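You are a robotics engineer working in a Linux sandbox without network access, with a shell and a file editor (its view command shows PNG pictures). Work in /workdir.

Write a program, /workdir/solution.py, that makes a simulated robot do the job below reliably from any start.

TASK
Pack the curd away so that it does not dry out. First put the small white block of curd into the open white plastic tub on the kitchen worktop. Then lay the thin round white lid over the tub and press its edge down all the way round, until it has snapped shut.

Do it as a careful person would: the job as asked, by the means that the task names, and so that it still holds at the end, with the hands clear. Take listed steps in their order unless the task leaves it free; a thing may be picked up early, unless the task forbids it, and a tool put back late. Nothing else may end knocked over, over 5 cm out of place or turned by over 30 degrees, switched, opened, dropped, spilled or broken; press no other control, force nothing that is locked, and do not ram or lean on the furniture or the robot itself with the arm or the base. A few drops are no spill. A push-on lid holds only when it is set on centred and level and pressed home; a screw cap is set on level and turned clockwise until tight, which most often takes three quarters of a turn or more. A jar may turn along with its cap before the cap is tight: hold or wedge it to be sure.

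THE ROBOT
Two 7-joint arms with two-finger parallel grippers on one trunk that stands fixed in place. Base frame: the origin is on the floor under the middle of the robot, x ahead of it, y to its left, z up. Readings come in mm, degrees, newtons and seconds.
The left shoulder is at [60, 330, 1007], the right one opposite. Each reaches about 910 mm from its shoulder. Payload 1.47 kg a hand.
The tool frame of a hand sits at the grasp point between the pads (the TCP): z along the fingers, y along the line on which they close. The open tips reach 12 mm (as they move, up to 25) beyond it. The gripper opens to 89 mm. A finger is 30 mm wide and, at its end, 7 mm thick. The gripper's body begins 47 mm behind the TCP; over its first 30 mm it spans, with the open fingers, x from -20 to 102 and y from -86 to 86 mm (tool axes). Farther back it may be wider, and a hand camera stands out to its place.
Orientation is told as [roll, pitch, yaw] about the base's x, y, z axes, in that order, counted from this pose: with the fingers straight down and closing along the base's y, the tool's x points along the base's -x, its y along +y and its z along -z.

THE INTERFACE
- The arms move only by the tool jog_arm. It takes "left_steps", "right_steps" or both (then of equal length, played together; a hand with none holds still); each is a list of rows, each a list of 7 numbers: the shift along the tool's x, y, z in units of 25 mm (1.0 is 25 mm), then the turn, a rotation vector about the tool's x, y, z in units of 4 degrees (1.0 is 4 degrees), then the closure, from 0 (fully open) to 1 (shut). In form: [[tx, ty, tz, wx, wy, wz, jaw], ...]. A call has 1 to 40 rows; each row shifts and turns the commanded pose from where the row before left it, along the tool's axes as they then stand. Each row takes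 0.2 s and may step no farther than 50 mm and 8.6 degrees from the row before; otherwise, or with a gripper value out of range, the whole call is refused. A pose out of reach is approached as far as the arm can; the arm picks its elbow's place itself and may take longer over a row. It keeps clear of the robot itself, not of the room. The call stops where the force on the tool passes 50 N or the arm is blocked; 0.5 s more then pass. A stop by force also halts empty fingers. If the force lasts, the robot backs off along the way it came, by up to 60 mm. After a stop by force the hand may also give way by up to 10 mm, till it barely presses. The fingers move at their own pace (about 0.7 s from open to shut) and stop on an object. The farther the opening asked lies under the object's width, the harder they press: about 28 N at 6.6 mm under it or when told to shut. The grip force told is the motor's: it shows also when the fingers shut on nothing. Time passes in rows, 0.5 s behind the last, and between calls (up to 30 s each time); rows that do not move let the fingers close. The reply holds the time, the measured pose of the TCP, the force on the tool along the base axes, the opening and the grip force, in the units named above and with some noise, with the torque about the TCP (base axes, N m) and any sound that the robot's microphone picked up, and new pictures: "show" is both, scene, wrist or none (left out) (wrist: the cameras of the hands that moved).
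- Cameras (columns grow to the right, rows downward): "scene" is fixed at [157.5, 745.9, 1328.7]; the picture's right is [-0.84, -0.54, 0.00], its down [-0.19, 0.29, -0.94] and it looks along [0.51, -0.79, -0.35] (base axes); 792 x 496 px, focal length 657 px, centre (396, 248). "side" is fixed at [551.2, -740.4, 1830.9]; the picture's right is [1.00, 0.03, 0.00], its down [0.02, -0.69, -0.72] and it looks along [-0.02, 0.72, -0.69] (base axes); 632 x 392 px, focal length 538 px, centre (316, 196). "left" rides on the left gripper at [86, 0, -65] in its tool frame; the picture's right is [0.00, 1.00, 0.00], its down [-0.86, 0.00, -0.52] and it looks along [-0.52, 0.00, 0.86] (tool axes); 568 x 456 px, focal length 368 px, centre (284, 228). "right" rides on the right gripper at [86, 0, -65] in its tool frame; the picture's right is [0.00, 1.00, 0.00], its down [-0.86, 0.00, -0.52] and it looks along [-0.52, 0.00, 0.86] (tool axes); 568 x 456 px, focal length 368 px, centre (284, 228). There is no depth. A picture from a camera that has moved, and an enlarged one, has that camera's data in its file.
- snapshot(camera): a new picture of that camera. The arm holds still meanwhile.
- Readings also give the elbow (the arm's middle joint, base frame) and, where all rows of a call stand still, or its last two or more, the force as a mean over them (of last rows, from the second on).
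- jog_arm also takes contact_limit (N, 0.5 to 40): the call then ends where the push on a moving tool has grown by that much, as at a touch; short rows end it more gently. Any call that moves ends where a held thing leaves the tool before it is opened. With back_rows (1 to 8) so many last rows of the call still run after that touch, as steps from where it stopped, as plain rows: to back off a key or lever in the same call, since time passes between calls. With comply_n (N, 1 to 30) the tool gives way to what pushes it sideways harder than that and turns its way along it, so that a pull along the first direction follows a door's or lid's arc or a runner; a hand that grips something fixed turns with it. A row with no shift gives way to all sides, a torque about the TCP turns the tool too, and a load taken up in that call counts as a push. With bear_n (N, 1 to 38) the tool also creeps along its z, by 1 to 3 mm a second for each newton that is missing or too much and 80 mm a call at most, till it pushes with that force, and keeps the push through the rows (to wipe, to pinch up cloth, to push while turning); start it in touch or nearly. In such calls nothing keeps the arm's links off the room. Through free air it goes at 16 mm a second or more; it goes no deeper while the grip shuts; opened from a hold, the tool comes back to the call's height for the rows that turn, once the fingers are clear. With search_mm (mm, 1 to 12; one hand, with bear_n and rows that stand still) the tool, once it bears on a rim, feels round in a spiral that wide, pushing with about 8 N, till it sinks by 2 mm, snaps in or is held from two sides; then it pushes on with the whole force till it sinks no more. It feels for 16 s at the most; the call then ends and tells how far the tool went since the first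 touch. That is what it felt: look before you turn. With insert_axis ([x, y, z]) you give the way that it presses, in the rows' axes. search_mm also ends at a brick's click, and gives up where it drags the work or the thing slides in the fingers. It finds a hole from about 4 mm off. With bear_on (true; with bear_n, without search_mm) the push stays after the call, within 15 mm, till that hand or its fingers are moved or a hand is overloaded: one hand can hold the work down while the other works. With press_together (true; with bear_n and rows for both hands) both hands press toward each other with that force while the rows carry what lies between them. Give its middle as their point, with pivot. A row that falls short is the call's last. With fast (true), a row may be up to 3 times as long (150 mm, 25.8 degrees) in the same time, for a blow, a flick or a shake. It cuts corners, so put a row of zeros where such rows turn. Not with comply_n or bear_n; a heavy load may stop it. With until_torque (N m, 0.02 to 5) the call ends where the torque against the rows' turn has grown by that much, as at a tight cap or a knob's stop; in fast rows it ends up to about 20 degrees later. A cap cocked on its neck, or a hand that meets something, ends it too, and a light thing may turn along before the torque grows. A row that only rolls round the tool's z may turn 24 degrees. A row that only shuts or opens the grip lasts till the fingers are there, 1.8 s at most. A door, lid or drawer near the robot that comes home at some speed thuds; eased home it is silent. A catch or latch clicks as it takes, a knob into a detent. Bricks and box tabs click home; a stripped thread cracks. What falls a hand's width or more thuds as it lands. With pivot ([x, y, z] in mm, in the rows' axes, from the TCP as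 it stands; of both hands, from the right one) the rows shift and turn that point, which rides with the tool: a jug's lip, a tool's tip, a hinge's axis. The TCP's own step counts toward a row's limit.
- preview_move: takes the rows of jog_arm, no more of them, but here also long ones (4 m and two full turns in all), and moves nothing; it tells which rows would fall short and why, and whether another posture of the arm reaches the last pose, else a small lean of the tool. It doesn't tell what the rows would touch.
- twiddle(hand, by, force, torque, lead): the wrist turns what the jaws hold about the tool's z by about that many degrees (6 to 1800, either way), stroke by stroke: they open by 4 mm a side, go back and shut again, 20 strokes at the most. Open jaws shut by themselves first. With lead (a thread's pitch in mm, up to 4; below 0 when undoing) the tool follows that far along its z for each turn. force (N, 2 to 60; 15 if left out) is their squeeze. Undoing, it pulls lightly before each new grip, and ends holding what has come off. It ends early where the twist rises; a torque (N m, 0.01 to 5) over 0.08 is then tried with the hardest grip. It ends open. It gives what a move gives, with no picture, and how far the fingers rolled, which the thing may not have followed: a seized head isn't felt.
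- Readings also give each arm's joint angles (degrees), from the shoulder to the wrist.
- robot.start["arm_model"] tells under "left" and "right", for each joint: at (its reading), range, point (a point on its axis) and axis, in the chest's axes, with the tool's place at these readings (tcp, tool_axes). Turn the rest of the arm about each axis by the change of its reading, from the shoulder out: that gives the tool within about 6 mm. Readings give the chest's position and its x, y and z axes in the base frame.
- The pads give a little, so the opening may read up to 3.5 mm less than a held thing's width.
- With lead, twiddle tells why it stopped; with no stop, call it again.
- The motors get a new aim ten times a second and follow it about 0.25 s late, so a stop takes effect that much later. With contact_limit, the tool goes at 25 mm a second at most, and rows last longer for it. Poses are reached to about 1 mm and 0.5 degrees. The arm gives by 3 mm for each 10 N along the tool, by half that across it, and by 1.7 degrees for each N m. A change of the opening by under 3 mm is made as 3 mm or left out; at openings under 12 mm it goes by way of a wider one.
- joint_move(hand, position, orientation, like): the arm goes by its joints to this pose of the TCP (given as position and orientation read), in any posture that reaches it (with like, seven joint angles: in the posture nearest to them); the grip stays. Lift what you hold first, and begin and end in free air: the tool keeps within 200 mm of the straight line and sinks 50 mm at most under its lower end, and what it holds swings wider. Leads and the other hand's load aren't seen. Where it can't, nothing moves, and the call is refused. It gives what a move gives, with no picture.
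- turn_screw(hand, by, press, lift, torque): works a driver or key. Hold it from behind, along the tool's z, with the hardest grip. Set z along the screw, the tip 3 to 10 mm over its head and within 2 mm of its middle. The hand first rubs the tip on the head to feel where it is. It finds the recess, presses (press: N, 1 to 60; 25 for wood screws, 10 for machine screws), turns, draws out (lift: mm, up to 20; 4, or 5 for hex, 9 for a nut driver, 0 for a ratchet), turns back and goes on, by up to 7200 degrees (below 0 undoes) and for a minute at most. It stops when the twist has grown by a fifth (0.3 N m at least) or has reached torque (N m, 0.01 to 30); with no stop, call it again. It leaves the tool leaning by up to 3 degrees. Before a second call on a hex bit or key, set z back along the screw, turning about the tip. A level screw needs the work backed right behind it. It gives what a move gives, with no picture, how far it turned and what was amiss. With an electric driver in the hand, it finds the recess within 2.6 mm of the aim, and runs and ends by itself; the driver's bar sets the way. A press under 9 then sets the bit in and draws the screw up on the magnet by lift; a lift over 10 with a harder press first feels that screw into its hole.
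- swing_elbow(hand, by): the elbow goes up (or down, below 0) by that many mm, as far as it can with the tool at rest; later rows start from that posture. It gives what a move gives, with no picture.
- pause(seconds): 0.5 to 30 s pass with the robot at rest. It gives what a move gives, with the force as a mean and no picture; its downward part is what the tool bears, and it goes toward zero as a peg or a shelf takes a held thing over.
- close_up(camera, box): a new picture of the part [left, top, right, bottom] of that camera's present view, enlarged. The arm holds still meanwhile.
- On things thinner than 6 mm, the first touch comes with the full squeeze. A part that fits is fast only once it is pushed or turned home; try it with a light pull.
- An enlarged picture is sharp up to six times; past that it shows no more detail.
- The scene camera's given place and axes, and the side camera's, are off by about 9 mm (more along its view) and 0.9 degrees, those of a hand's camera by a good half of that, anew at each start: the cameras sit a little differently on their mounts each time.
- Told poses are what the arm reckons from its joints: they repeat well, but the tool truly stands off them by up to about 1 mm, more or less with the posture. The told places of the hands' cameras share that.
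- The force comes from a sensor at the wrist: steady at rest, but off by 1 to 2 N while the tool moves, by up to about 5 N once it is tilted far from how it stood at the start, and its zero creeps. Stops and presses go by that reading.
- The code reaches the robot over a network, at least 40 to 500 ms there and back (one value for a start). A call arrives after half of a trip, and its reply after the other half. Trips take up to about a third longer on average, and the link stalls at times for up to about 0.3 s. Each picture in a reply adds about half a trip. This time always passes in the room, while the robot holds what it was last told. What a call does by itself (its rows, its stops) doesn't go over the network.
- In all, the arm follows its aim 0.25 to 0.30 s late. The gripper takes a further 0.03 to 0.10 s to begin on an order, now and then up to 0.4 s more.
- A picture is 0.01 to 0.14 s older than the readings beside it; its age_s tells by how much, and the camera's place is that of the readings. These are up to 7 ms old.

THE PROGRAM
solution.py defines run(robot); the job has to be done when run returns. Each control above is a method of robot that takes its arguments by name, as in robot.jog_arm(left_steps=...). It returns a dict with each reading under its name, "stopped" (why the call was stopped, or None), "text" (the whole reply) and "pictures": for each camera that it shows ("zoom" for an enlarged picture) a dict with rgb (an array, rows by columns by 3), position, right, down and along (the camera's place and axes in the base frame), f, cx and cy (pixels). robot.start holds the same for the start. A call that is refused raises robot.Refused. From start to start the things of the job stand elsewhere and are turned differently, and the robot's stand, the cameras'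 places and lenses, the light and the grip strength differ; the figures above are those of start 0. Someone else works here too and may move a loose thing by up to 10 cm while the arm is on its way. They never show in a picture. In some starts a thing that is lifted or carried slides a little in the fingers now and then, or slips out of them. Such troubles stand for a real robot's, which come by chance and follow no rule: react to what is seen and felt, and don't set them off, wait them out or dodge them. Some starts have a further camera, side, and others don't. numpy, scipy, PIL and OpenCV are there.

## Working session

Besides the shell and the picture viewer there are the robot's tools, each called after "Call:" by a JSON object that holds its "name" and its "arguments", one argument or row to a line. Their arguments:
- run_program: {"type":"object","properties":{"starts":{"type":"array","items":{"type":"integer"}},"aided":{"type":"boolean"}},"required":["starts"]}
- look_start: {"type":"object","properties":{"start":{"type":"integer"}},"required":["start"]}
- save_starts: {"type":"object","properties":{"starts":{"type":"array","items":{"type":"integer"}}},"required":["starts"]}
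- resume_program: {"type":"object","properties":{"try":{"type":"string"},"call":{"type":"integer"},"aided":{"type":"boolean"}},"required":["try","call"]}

Start 0 reads:
time: 0.0
left_position: [339.1, 196.3, 1183.1]
left_orientation: [0.0, 0.0, 0.0]
left_contact_force: [0.0, 0.0, 0.0]
left_ft_torque: [0.0, 0.0, 0.0]
left_gripper_width: 88.7
left_finger_force: 0.2
left_joint angles: [57.4, -30.3, -20.0, 106.8, -10.2, 101.9, -142.1]
left_elbow: [18.0, 428.1, 1285.0]
right_position: [380.1, -93.0, 1220.2]
right_orientation: [0.1, 0.0, 0.0]
right_contact_force: [0.0, 0.0, 0.0]
right_ft_torque: [0.0, 0.0, 0.0]
right_gripper_width: 88.7
right_finger_force: 0.0
right_joint angles: [35.0, -8.0, 1.3, 83.2, 0.2, 104.8, -143.7]
right_elbow: [68.1, -323.0, 1304.1]
chest position: [-0.2, 0.1, 1007.2]
chest axes: [[1.0, -0.0004, 0.0], [0.0004, 1.0, 0.0], [0.0, 0.0, 1.0]]
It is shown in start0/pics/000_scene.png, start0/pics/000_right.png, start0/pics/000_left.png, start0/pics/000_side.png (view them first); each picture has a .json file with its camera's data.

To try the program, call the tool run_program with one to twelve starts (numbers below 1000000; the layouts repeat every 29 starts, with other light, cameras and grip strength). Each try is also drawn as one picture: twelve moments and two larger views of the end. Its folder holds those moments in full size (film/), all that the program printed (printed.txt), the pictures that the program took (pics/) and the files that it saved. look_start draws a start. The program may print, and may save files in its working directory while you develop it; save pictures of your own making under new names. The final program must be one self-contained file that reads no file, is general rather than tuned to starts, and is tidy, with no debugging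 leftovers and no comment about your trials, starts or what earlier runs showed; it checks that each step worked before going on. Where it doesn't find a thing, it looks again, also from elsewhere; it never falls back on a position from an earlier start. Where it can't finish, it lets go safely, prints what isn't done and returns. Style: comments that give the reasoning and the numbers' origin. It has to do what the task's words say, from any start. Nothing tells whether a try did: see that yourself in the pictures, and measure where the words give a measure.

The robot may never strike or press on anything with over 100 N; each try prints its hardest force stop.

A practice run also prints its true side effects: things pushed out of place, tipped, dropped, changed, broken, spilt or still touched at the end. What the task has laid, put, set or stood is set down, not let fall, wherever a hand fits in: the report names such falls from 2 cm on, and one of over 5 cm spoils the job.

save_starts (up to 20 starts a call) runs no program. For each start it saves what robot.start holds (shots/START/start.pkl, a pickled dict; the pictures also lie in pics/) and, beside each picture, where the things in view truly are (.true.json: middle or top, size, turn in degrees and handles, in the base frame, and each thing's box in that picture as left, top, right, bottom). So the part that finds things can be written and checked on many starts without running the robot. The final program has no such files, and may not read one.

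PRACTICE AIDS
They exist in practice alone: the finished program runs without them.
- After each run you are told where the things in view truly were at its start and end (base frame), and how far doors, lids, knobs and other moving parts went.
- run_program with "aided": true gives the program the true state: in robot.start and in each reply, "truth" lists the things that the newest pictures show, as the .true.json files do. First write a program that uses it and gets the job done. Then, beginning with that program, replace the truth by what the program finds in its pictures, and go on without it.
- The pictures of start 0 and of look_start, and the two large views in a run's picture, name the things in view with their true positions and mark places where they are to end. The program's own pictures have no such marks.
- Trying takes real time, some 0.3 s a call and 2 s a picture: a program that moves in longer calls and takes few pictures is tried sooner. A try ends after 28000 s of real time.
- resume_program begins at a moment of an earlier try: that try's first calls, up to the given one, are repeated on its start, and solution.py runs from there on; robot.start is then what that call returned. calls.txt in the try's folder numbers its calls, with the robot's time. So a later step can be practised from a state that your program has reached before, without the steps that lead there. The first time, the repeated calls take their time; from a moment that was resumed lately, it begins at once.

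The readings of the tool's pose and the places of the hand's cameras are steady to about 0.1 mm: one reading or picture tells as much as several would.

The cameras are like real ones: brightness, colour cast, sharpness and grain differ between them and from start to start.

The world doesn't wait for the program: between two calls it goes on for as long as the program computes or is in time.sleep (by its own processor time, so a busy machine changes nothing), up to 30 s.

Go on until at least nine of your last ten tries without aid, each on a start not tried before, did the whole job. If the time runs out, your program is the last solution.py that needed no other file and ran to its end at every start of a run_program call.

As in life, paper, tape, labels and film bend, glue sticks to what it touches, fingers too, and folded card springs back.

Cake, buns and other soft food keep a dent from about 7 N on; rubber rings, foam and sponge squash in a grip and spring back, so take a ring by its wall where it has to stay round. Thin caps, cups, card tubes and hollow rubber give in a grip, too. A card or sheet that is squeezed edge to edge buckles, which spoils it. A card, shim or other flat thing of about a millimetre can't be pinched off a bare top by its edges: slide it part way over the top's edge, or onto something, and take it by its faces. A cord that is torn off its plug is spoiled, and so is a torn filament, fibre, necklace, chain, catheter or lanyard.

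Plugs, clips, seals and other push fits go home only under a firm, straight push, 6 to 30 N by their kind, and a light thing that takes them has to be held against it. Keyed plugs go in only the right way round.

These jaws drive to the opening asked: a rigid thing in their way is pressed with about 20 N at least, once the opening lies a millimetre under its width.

```bash
cd /workdir; ls -laR . | head -50; cat start0/pics/*.json; nproc; free -g; python3 -c "import cv2, scipy, numpy, PIL; print(cv2.__version__, scipy.__version__, numpy.__version__)"
```

```text
.:
total 16
drwxr-xr-x  4 agent agent 4096 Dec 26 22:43 .
drwxr-xr-x 22 root  root  4096 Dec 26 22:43 ..
drwxr-xr-x  2 agent agent 4096 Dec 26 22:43 pics
drwxr-xr-x  3 agent agent 4096 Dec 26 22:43 start0

./pics:
total 8
drwxr-xr-x 2 agent agent 4096 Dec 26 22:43 .
drwxr-xr-x 4 agent agent 4096 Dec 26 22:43 ..

./start0:
total 12
drwxr-xr-x 3 agent agent 4096 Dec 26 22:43 .
drwxr-xr-x 4 agent agent 4096 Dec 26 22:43 ..
drwxr-xr-x 2 agent agent 4096 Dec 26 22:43 pics

./start0/pics:
total 1672
drwxr-xr-x 2 agent agent   4096 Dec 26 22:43 .
drwxr-xr-x 3 agent agent   4096 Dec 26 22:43 ..
-rw-r--r-- 1 agent agent    193 Jan  1  1970 000_left.json
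-rw-r--r-- 1 agent agent 297081 Jan  1  1970 000_left.png
-rw-r--r-- 1 agent agent    193 Jan  1  1970 000_right.json
-rw-r--r-- 1 agent agent 372125 Jan  1  1970 000_right.png
-rw-r--r-- 1 agent agent    197 Jan  1  1970 000_scene.json
-rw-r--r-- 1 agent agent 594945 Jan  1  1970 000_scene.png
-rw-r--r-- 1 agent agent    194 Jan  1  1970 000_side.json
-rw-r--r-- 1 agent agent 414983 Jan  1  1970 000_side.png
{"position": [253.4, 195.3, 1247.6], "right": [0.0004, 1.0, 0.0013], "down": [0.8556, -0.0011, 0.5176], "along": [0.5176, 0.0009, -0.8556], "f": 368.3, "cx": 284.0, "cy": 228.0, "age_s": 0.041}{"position": [294.1, -92.1, 1285.6], "right": [0.0002, 1.0, 0.0024], "down": [0.8557, -0.0014, 0.5176], "along": [0.5176, 0.0019, -0.8557], "f": 368.3, "cx": 284.0, "cy": 228.0, "age_s": 0.051}{"position": [157.5, 745.9, 1328.7], "right": [-0.8416, -0.5401, 0.0], "down": [-0.1866, 0.2908, -0.9384], "along": [0.5069, -0.7898, -0.3455], "f": 657.4, "cx": 396.0, "cy": 248.0, "age_s": 0.113}{"position": [551.2, -740.4, 1830.9], "right": [0.9995, 0.0318, 0.0], "down": [0.0221, -0.6946, -0.719], "along": [-0.0229, 0.7186, -0.695], "f": 538.5, "cx": 316.0, "cy": 196.0, "age_s": 0.123}2
               total        used        free      shared  buff/cache   available
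Mem:               3           0           3           0           0           3
Swap:              0           0           0
4.12.0 1.16.1 2.3.5
```

View /workdir/start0/pics/000_scene.png

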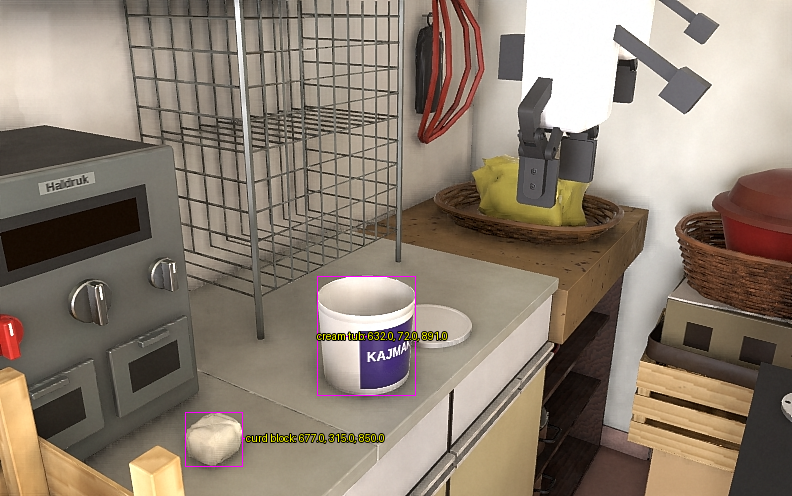

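View /workdir/start0/pics/000_right.png

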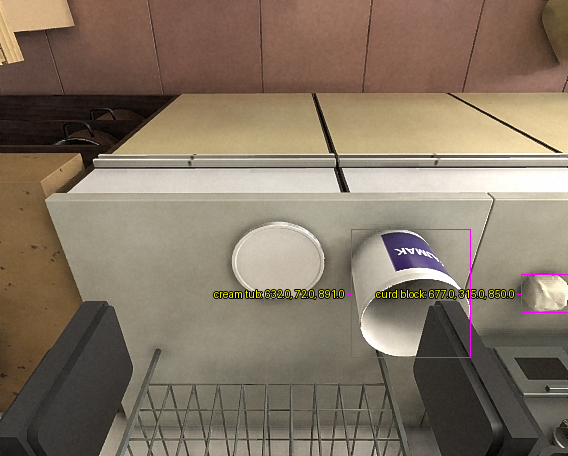

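View /workdir/start0/pics/000_left.png

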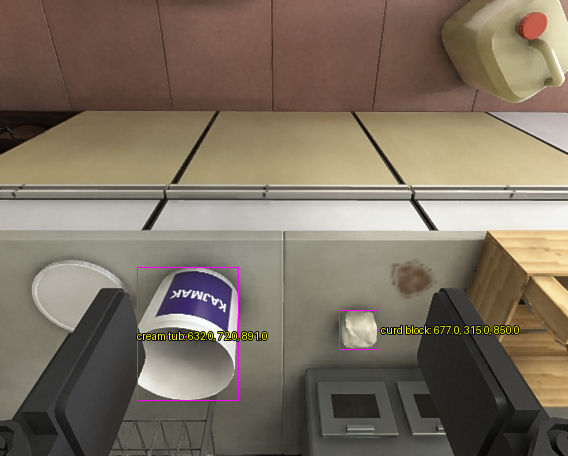

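View /workdir/start0/pics/000_side.png

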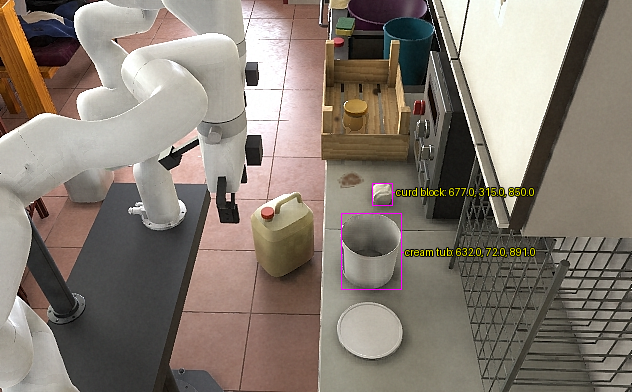

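Call:
{"name": "save_starts", "arguments": {
  "starts": [0,1,2,3,4,5,6,7,8,9,10,11,12,13,14,15,16,17,18,19]
}}

```text
shots/0: start.pkl, pics/000_scene.true.json, pics/000_right.true.json, pics/000_left.true.json, pics/000_side.true.json
shots/1: start.pkl, pics/000_scene.true.json, pics/000_right.true.json, pics/000_left.true.json, pics/000_side.true.json
shots/2: start.pkl, pics/000_scene.true.json, pics/000_right.true.json, pics/000_left.true.json, pics/000_side.true.json
shots/3: start.pkl, pics/000_scene.true.json, pics/000_right.true.json, pics/000_left.true.json, pics/000_side.true.json
shots/4: start.pkl, pics/000_scene.true.json, pics/000_right.true.json, pics/000_left.true.json, pics/000_side.true.json
shots/5: start.pkl, pics/000_scene.true.json, pics/000_right.true.json, pics/000_left.true.json, pics/000_side.true.json
shots/6: start.pkl, pics/000_scene.true.json, pics/000_right.true.json, pics/000_left.true.json, pics/000_side.true.json
shots/7: start.pkl, pics/000_scene.true.json, pics/000_right.true.json, pics/000_left.true.json, pics/000_side.true.json
shots/8: start.pkl, pics/000_scene.true.json, pics/000_right.true.json, pics/000_left.true.json, pics/000_side.true.json
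shots/9: start.pkl, pics/000_scene.true.json, pics/000_right.true.json, pics/000_left.true.json, pics/000_side.true.json
shots/10: start.pkl, pics/000_scene.true.json, pics/000_right.true.json, pics/000_left.true.json, pics/000_side.true.json
shots/11: start.pkl, pics/000_scene.true.json, pics/000_right.true.json, pics/000_left.true.json, pics/000_side.true.json
shots/12: start.pkl, pics/000_scene.true.json, pics/000_right.true.json, pics/000_left.true.json, pics/000_side.true.json
shots/13: start.pkl, pics/000_scene.true.json, pics/000_right.true.json, pics/000_left.true.json, pics/000_side.true.json
shots/14: start.pkl, pics/000_scene.true.json, pics/000_right.true.json, pics/000_left.true.json, pics/000_side.true.json
shots/15: start.pkl, pics/000_scene.true.json, pics/000_right.true.json, pics/000_left.true.json, pics/000_side.true.json
shots/16: start.pkl, pics/000_scene.true.json, pics/000_right.true.json, pics/000_left.true.json, pics/000_side.true.json
shots/17: start.pkl, pics/000_scene.true.json, pics/000_right.true.json, pics/000_left.true.json, pics/000_side.true.json
shots/18: start.pkl, pics/000_scene.true.json, pics/000_right.true.json, pics/000_left.true.json, pics/000_side.true.json
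shots/19: start.pkl, pics/000_scene.true.json, pics/000_right.true.json, pics/000_left.true.json, pics/000_side.true.json
```

```bash
cd /workdir; cat shots/0/pics/*.true.json; echo; python3 -c "
import pickle, numpy as np
d=pickle.load(open('shots/0/start.pkl','rb'))
for k,v in d.items():
    if k=='pictures':
        for c,p in v.items(): print(c,{a:(b.shape if a=='rgb' else b) for a,b in p.items()})
    else: print(k,repr(v))
"; ls shots/*/pics | head -30
```

```text
{"time_s": 0.0, "things": [{"name": "curd block", "centre": [677.0, 315.0, 850.0], "size": [55.0, 52.0, 40.0], "yaw": -87.0, "tilt": 0, "foot_top_z": [830.0, 870.0], "box": [339, 310, 377, 349]}, {"name": "cream tub", "centre": [632.0, 72.0, 891.0], "size": [134.0, 134.0, 122.0], "yaw": -109.0, "tilt": 0, "foot_top_z": [830.0, 952.0], "box": [137, 267, 238, 400]}]}{"time_s": 0.0, "things": [{"name": "curd block", "centre": [677.0, 315.0, 850.0], "size": [55.0, 52.0, 40.0], "yaw": -87.0, "tilt": 0, "foot_top_z": [830.0, 870.0], "box": [521, 274, 568, 312]}, {"name": "cream tub", "centre": [632.0, 72.0, 891.0], "size": [134.0, 134.0, 122.0], "yaw": -109.0, "tilt": 0, "foot_top_z": [830.0, 952.0], "box": [351, 229, 470, 357]}]}{"time_s": 0.0, "things": [{"name": "curd block", "centre": [677.0, 315.0, 850.0], "size": [55.0, 52.0, 40.0], "yaw": -87.0, "tilt": 0, "foot_top_z": [830.0, 870.0], "box": [185, 412, 242, 466]}, {"name": "cream tub", "centre": [632.0, 72.0, 891.0], "size": [134.0, 134.0, 122.0], "yaw": -109.0, "tilt": 0, "foot_top_z": [830.0, 952.0], "box": [317, 276, 415, 395]}]}{"time_s": 0.0, "things": [{"name": "curd block", "centre": [677.0, 315.0, 850.0], "size": [55.0, 52.0, 40.0], "yaw": -87.0, "tilt": 0, "foot_top_z": [830.0, 870.0], "box": [372, 183, 392, 205]}, {"name": "cream tub", "centre":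 [632.0, 72.0, 891.0], "size": [134.0, 134.0, 122.0], "yaw": -109.0, "tilt": 0, "foot_top_z": [830.0, 952.0], "box": [341, 213, 401, 289]}]}
stopped None
text 'time: 0.0\nleft_position: [339.1, 196.3, 1183.1]\nleft_orientation: [0.0, 0.0, 0.0]\nleft_contact_force: [0.0, 0.0, 0.0]\nleft_ft_torque: [0.0, 0.0, 0.0]\nleft_gripper_width: 88.7\nleft_finger_force: 0.2\nleft_joint angles: [57.4, -30.3, -20.0, 106.8, -10.2, 101.9, -142.1]\nleft_elbow: [18.0, 428.1, 1285.0]\nright_position: [380.1, -93.0, 1220.2]\nright_orientation: [0.1, 0.0, 0.0]\nright_contact_force: [0.0, 0.0, 0.0]\nright_ft_torque: [0.0, 0.0, 0.0]\nright_gripper_width: 88.7\nright_finger_force: 0.0\nright_joint angles: [35.0, -8.0, 1.3, 83.2, 0.2, 104.8, -143.7]\nright_elbow: [68.1, -323.0, 1304.1]\nchest position: [-0.2, 0.1, 1007.2]\nchest axes: [[1.0, -0.0004, 0.0], [0.0004, 1.0, 0.0], [0.0, 0.0, 1.0]]'
time 0.0
left_position [339.1, 196.3, 1183.1]
left_orientation [0.0, 0.0, 0.0]
left_contact_force [0.0, 0.0, 0.0]
left_ft_torque [0.0, 0.0, 0.0]
left_gripper_width 88.7
left_finger_force 0.2
left_joint angles [57.4, -30.3, -20.0, 106.8, -10.2, 101.9, -142.1]
left_elbow [18.0, 428.1, 1285.0]
right_position [380.1, -93.0, 1220.2]
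right_orientation [0.1, 0.0, 0.0]
right_contact_force [0.0, 0.0, 0.0]
right_ft_torque [0.0, 0.0, 0.0]
right_gripper_width 88.7
right_finger_force 0.0
right_joint angles [35.0, -8.0, 1.3, 83.2, 0.2, 104.8, -143.7]
right_elbow [68.1, -323.0, 1304.1]
chest position [-0.2, 0.1, 1007.2]
chest axes [[1.0, -0.0004, 0.0], [0.0004, 1.0, 0.0], [0.0, 0.0, 1.0]]
scene {'position': array([ 157.5,  745.9, 1328.7]), 'right': array([-0.8416, -0.5401,  0.    ]), 'down': array([-0.1866,  0.2908, -0.9384]), 'along': array([ 0.5069, -0.7898, -0.3455]), 'f': 657.4, 'cx': 396.0, 'cy': 248.0, 'age_s': 0.113, 'rgb': (496, 792, 3)}
right {'position': array([ 294.1,  -92.1, 1285.6]), 'right': array([2.0e-04, 1.0e+00, 2.4e-03]), 'down': array([ 0.8557, -0.0014,  0.5176]), 'along': array([ 0.5176,  0.0019, -0.8557]), 'f': 368.3, 'cx': 284.0, 'cy': 228.0, 'age_s': 0.051, 'rgb': (456, 568, 3)}
left {'position': array([ 253.4,  195.3, 1247.6]), 'right': array([4.0e-04, 1.0e+00, 1.3e-03]), 'down': array([ 0.8556, -0.0011,  0.5176]), 'along': array([ 0.5176,  0.0009, -0.8556]), 'f': 368.3, 'cx': 284.0, 'cy': 228.0, 'age_s': 0.041, 'rgb': (456, 568, 3)}
side {'position': array([ 551.2, -740.4, 1830.9]), 'right': array([0.9995, 0.0318, 0.    ]), 'down': array([ 0.0221, -0.6946, -0.719 ]), 'along': array([-0.0229,  0.7186, -0.695 ]), 'f': 538.5, 'cx': 316.0, 'cy': 196.0, 'age_s': 0.123, 'rgb': (392, 632, 3)}
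arm_model {'left': {'at': [57.39, -30.35, -19.97, 106.78, -10.17, 101.86, -142.14], 'range': [[-175.0, 175.0], [-116.0, 118.0], [-175.0, 175.0], [-3.0, 181.0], [-175.0, 175.0], [-95.0, 178.0], [-175.0, 175.0]], 'point': [[60.0, 330.0, 0.0], [60.0, 330.0, 0.0], [-19.8, 454.7, 252.9], [18.3, 428.5, 277.8], [278.9, 243.1, 422.8], [278.9, 243.1, 422.8], [338.9, 196.5, 325.8]], 'axis': [[0.0, 0.0, -1.0], [0.8424, 0.5389, 0.0], [0.2722, -0.4256, -0.863], [0.633, 0.7547, -0.1725], [-0.7725, 0.6009, -0.2055], [0.6139, 0.7894, 0.0002], [-0.0001, -0.0002, 1.0]], 'slides': [False, False, False, False, False, False, False], 'tcp': [338.9, 196.5, 176.0], 'tool_axes': [[-1.0, 0.0003, -0.0001], [0.0003, 1.0, 0.0002], [0.0001, 0.0002, -1.0]]}, 'right': {'at': [34.96, -8.02, 1.32, 83.15, 0.24, 104.84, -143.68], 'range': [[-175.0, 175.0], [-116.0, 118.0], [-175.0, 175.0], [-3.0, 181.0], [-175.0, 175.0], [-95.0, 178.0], [-175.0, 175.0]], 'point': [[60.0, -330.0, 0.0], [60.0, -330.0, 0.0], [26.5, -353.4, 290.1], [68.4, -322.6, 297.5], [319.0, -138.1, 460.2], [319.0, -138.1, 460.2], [380.2, -93.0, 363.2]], 'axis': [[0.0, 0.0, 1.0], [-0.573, 0.8196, 0.0], [-0.1143, -0.0799, 0.9902], [-0.5916, 0.8063, -0.0032], [0.7788, 0.5724, 0.2565], [-0.5924, 0.8056, 0.0009], [-0.0002, 0.001, -1.0]], 'slides': [False, False, False, False, False, False, False], 'tcp': [380.2, -92.9, 213.4], 'tool_axes': [[-1.0, -0.0001, 0.0002], [-0.0001, 1.0, 0.001], [-0.0002, 0.001, -1.0]]}}
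shots/0/pics:
000_left.json
000_left.png
000_left.true.json
000_right.json
000_right.png
000_right.true.json
000_scene.json
000_scene.png
000_scene.true.json
000_side.json
000_side.png
000_side.true.json

shots/1/pics:
000_left.json
000_left.png
000_left.true.json
000_right.json
000_right.png
000_right.true.json
000_scene.json
000_scene.png
000_scene.true.json
000_side.json
000_side.png
000_side.true.json

shots/10/pics:
000_left.json
```

```bash
cd /workdir; python3 -c "
import pickle, numpy as np, json, glob
for s in range(20):
    d=pickle.load(open(f'shots/{s}/start.pkl','rb'))
    th={}
    for f in glob.glob(f'shots/{s}/pics/*.true.json'):
        for t in json.load(open(f))['things']: th[t['name']]=t
    print(s,d['left_position'],d['left_orientation'],d['right_position'],d['right_orientation'],d['chest position'],[k for k in ('scene','side') if k in d or k in d.get('pictures',{})])
    for n,t in th.items(): print('    ',n,t['centre'],t['size'],t['yaw'],t['foot_top_z'])
"
python3 - <<'E'
from PIL import Image
for cam,(w,h) in dict(scene=(495,310),left=(398,319),right=(398,319),side=(474,294)).items():
    im=Image.new('RGB',(w*4,h*5))
    for s in range(20):
        try: im.paste(Image.open(f'/workdir/shots/{s}/pics/000_{cam}.png').resize((w,h)),((s%4)*w,(s//4)*h))
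        except Exception as e: print(e)
    im.save(f'/workdir/m_{cam}.png')
E
```

```text
0 [339.1, 196.3, 1183.1] [0.0, 0.0, 0.0] [380.1, -93.0, 1220.2] [0.1, 0.0, 0.0] [-0.2, 0.1, 1007.2] ['scene', 'side']
     curd block [677.0, 315.0, 850.0] [55.0, 52.0, 40.0] -87.0 [830.0, 870.0]
     cream tub [632.0, 72.0, 891.0] [134.0, 134.0, 122.0] -109.0 [830.0, 952.0]
1 [354.3, 601.5, 1205.4] [0.0, 0.0, 0.0] [360.4, -153.1, 1234.9] [0.1, 0.1, -0.1] [0.0, 0.1, 1006.9] ['scene', 'side']
     curd block [745.0, 194.0, 850.0] [55.0, 52.0, 40.0] 2.0 [830.0, 870.0]
     cream tub [642.0, -3.0, 891.0] [134.0, 134.0, 122.0] -147.0 [830.0, 952.0]
     honey jar lid [610.0, 507.0, 936.0] [73.0, 73.0, 12.0] -120.0 [930.0, 942.0]
     honey jar [610.0, 507.0, 883.0] [80.0, 80.0, 94.0] -120.0 [836.0, 929.0]
     low crate [635.0, 597.0, 915.0] [420.0, 250.0, 170.0] -90.0 [830.0, 1000.0]
2 [340.0, 193.5, 1198.0] [0.0, 0.0, -0.1] [312.3, -71.2, 1243.3] [0.0, 0.0, 0.0] [0.1, -0.1, 1007.0] ['scene', 'side']
     curd block [569.0, 349.0, 850.0] [55.0, 52.0, 40.0] -48.0 [830.0, 870.0]
     cream tub [638.0, 61.0, 891.0] [134.0, 134.0, 122.0] -174.0 [830.0, 952.0]
3 [329.6, 211.9, 1207.5] [0.0, 0.1, 0.0] [310.5, -78.1, 1251.7] [0.0, 0.0, -0.1] [0.2, -0.0, 1007.1] ['scene', 'side']
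     curd block [619.0, 267.0, 850.0] [55.0, 52.0, 40.0] 180.0 [830.0, 870.0]
     cream tub [648.0, 125.0, 891.0] [134.0, 134.0, 122.0] 33.0 [830.0, 952.0]
4 [286.9, 661.0, 1186.7] [0.0, -0.1, -0.2] [317.9, -39.5, 1166.0] [0.0, 0.0, -0.1] [-0.0, -0.0, 1006.9] ['scene', 'side']
     curd block [648.0, 327.0, 850.0] [55.0, 52.0, 40.0] 108.0 [830.0, 870.0]Traceback (most recent call last):
  File "<string>", line 9, in <module>
    for n,t in th.items(): print('    ',n,t['centre'],t['size'],t['yaw'],t['foot_top_z'])
                                          ~^^^^^^^^^^
KeyError: 'centre'
```

View /workdir/m_scene.png

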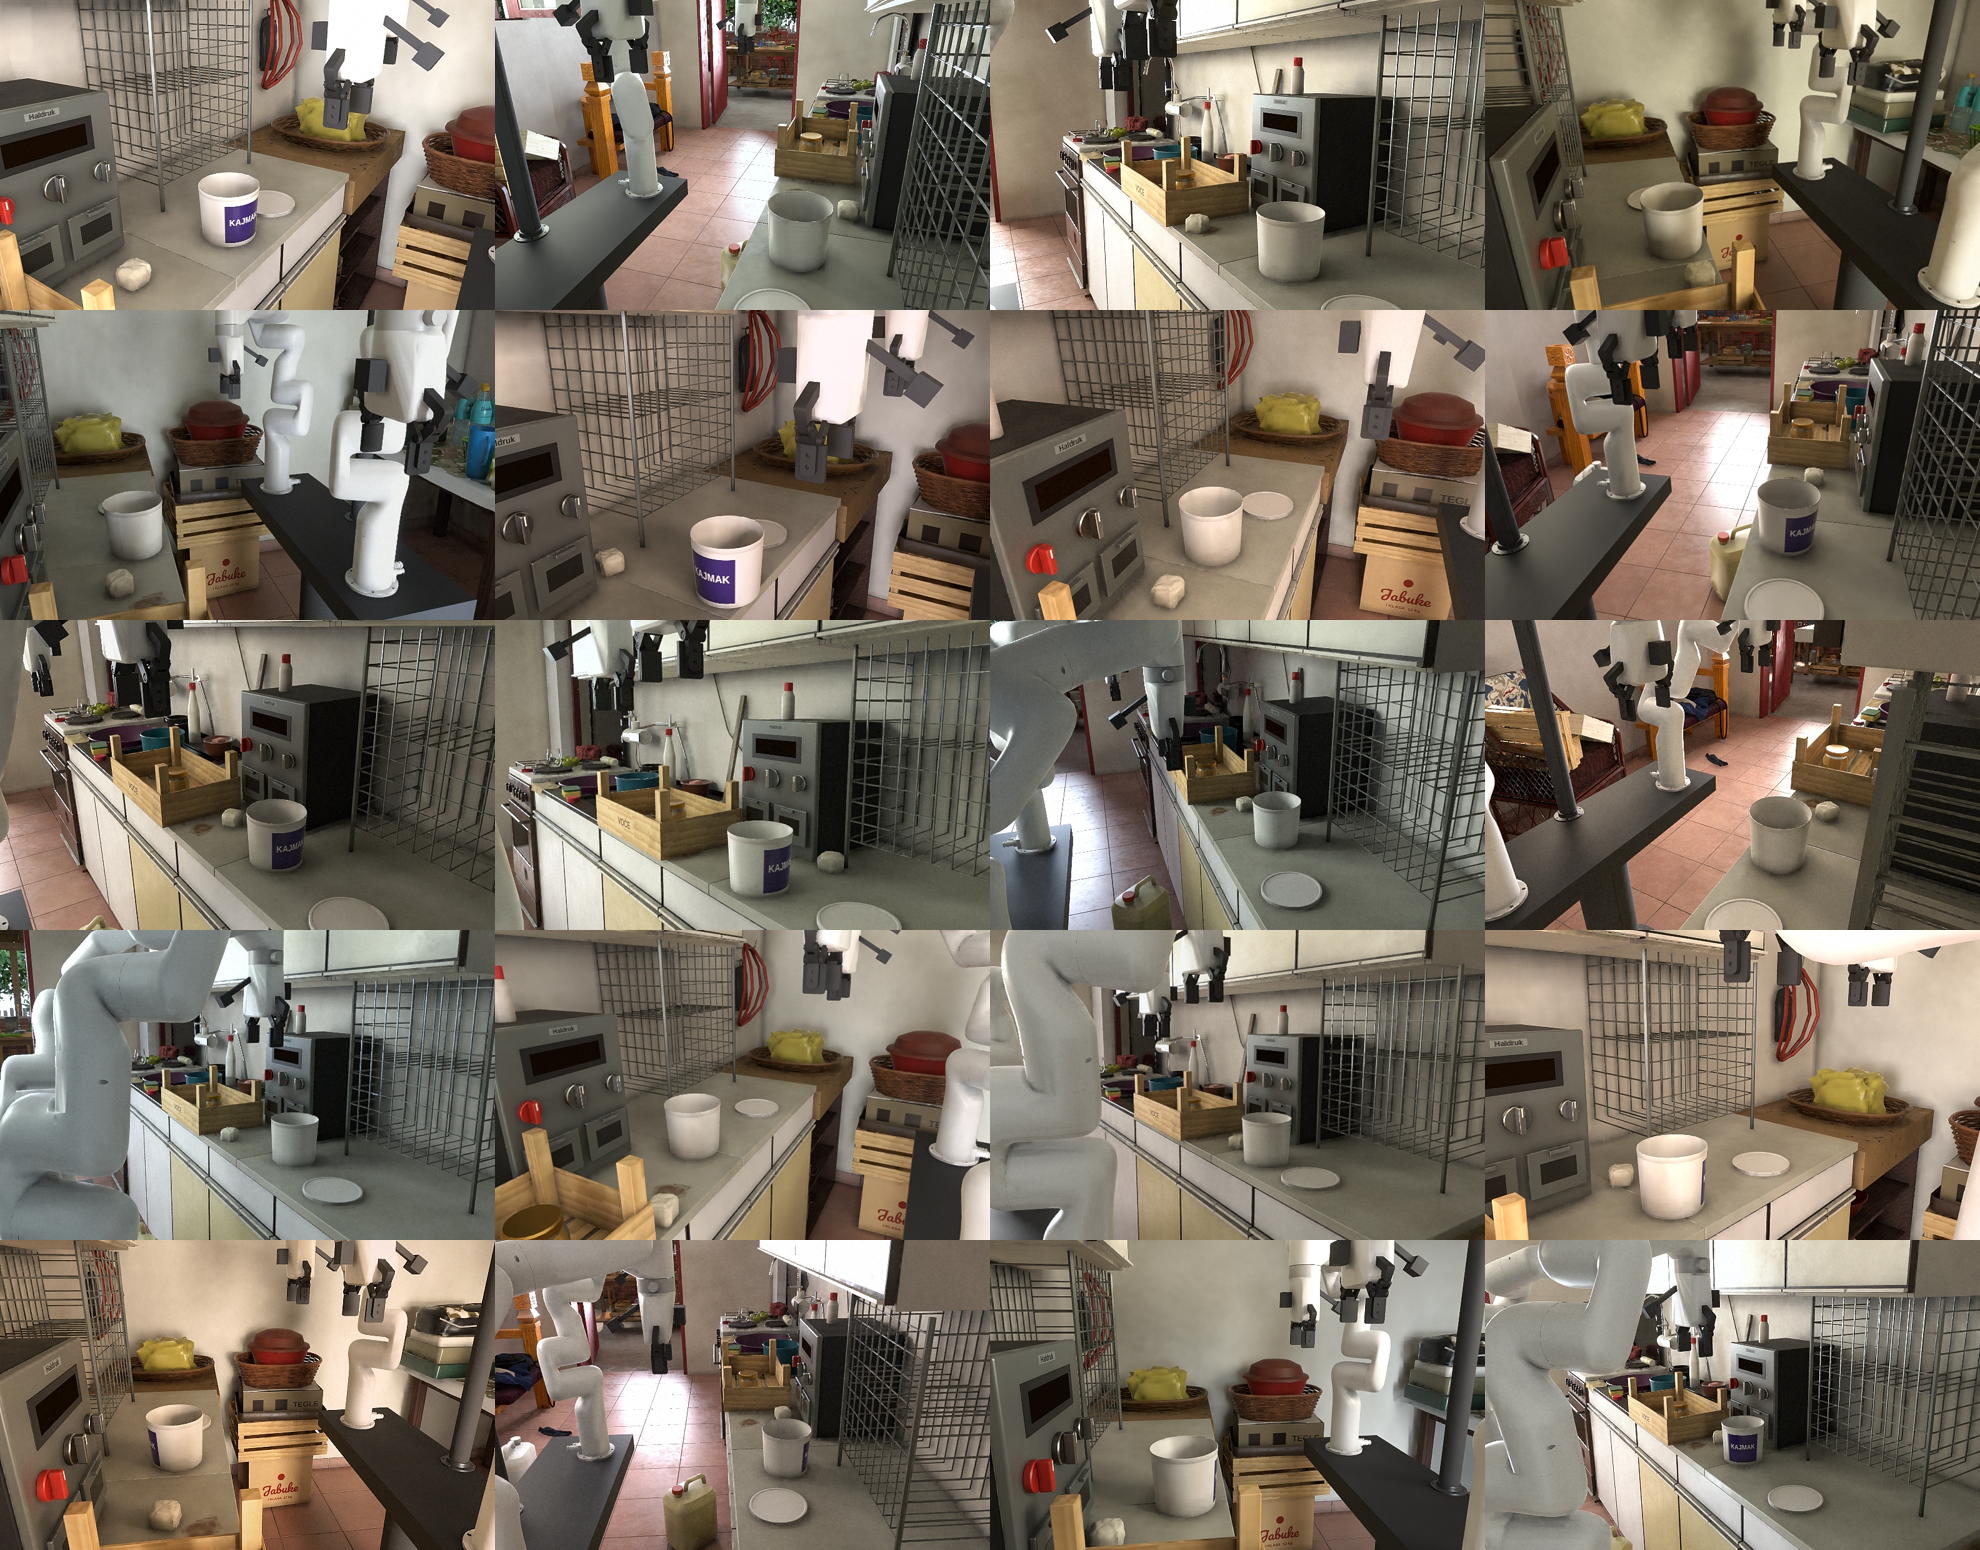

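```bash
cd /workdir; python3 -c "
import pickle, numpy as np, json, glob
for s in range(20):
    d=pickle.load(open(f'shots/{s}/start.pkl','rb'))
    th={}
    for f in glob.glob(f'shots/{s}/pics/*.true.json'):
        for t in json.load(open(f))['things']: th[t['name']]=t
    print(s,d['left_position'],d['right_position'],[k for k in ('scene','side') if k in d or k in d.get('pictures',{})], d['left']['f'],d['right']['f'])
    for n,t in th.items(): print('    ',n,[t.get(k) for k in ('centre','size','yaw')] if 'centre' in t else t)
"
```

```text
Traceback (most recent call last):
  File "<string>", line 8, in <module>
    print(s,d['left_position'],d['right_position'],[k for k in ('scene','side') if k in d or k in d.get('pictures',{})], d['left']['f'],d['right']['f'])
                                                                                                                         ~^^^^^^^^
KeyError: 'left'
```

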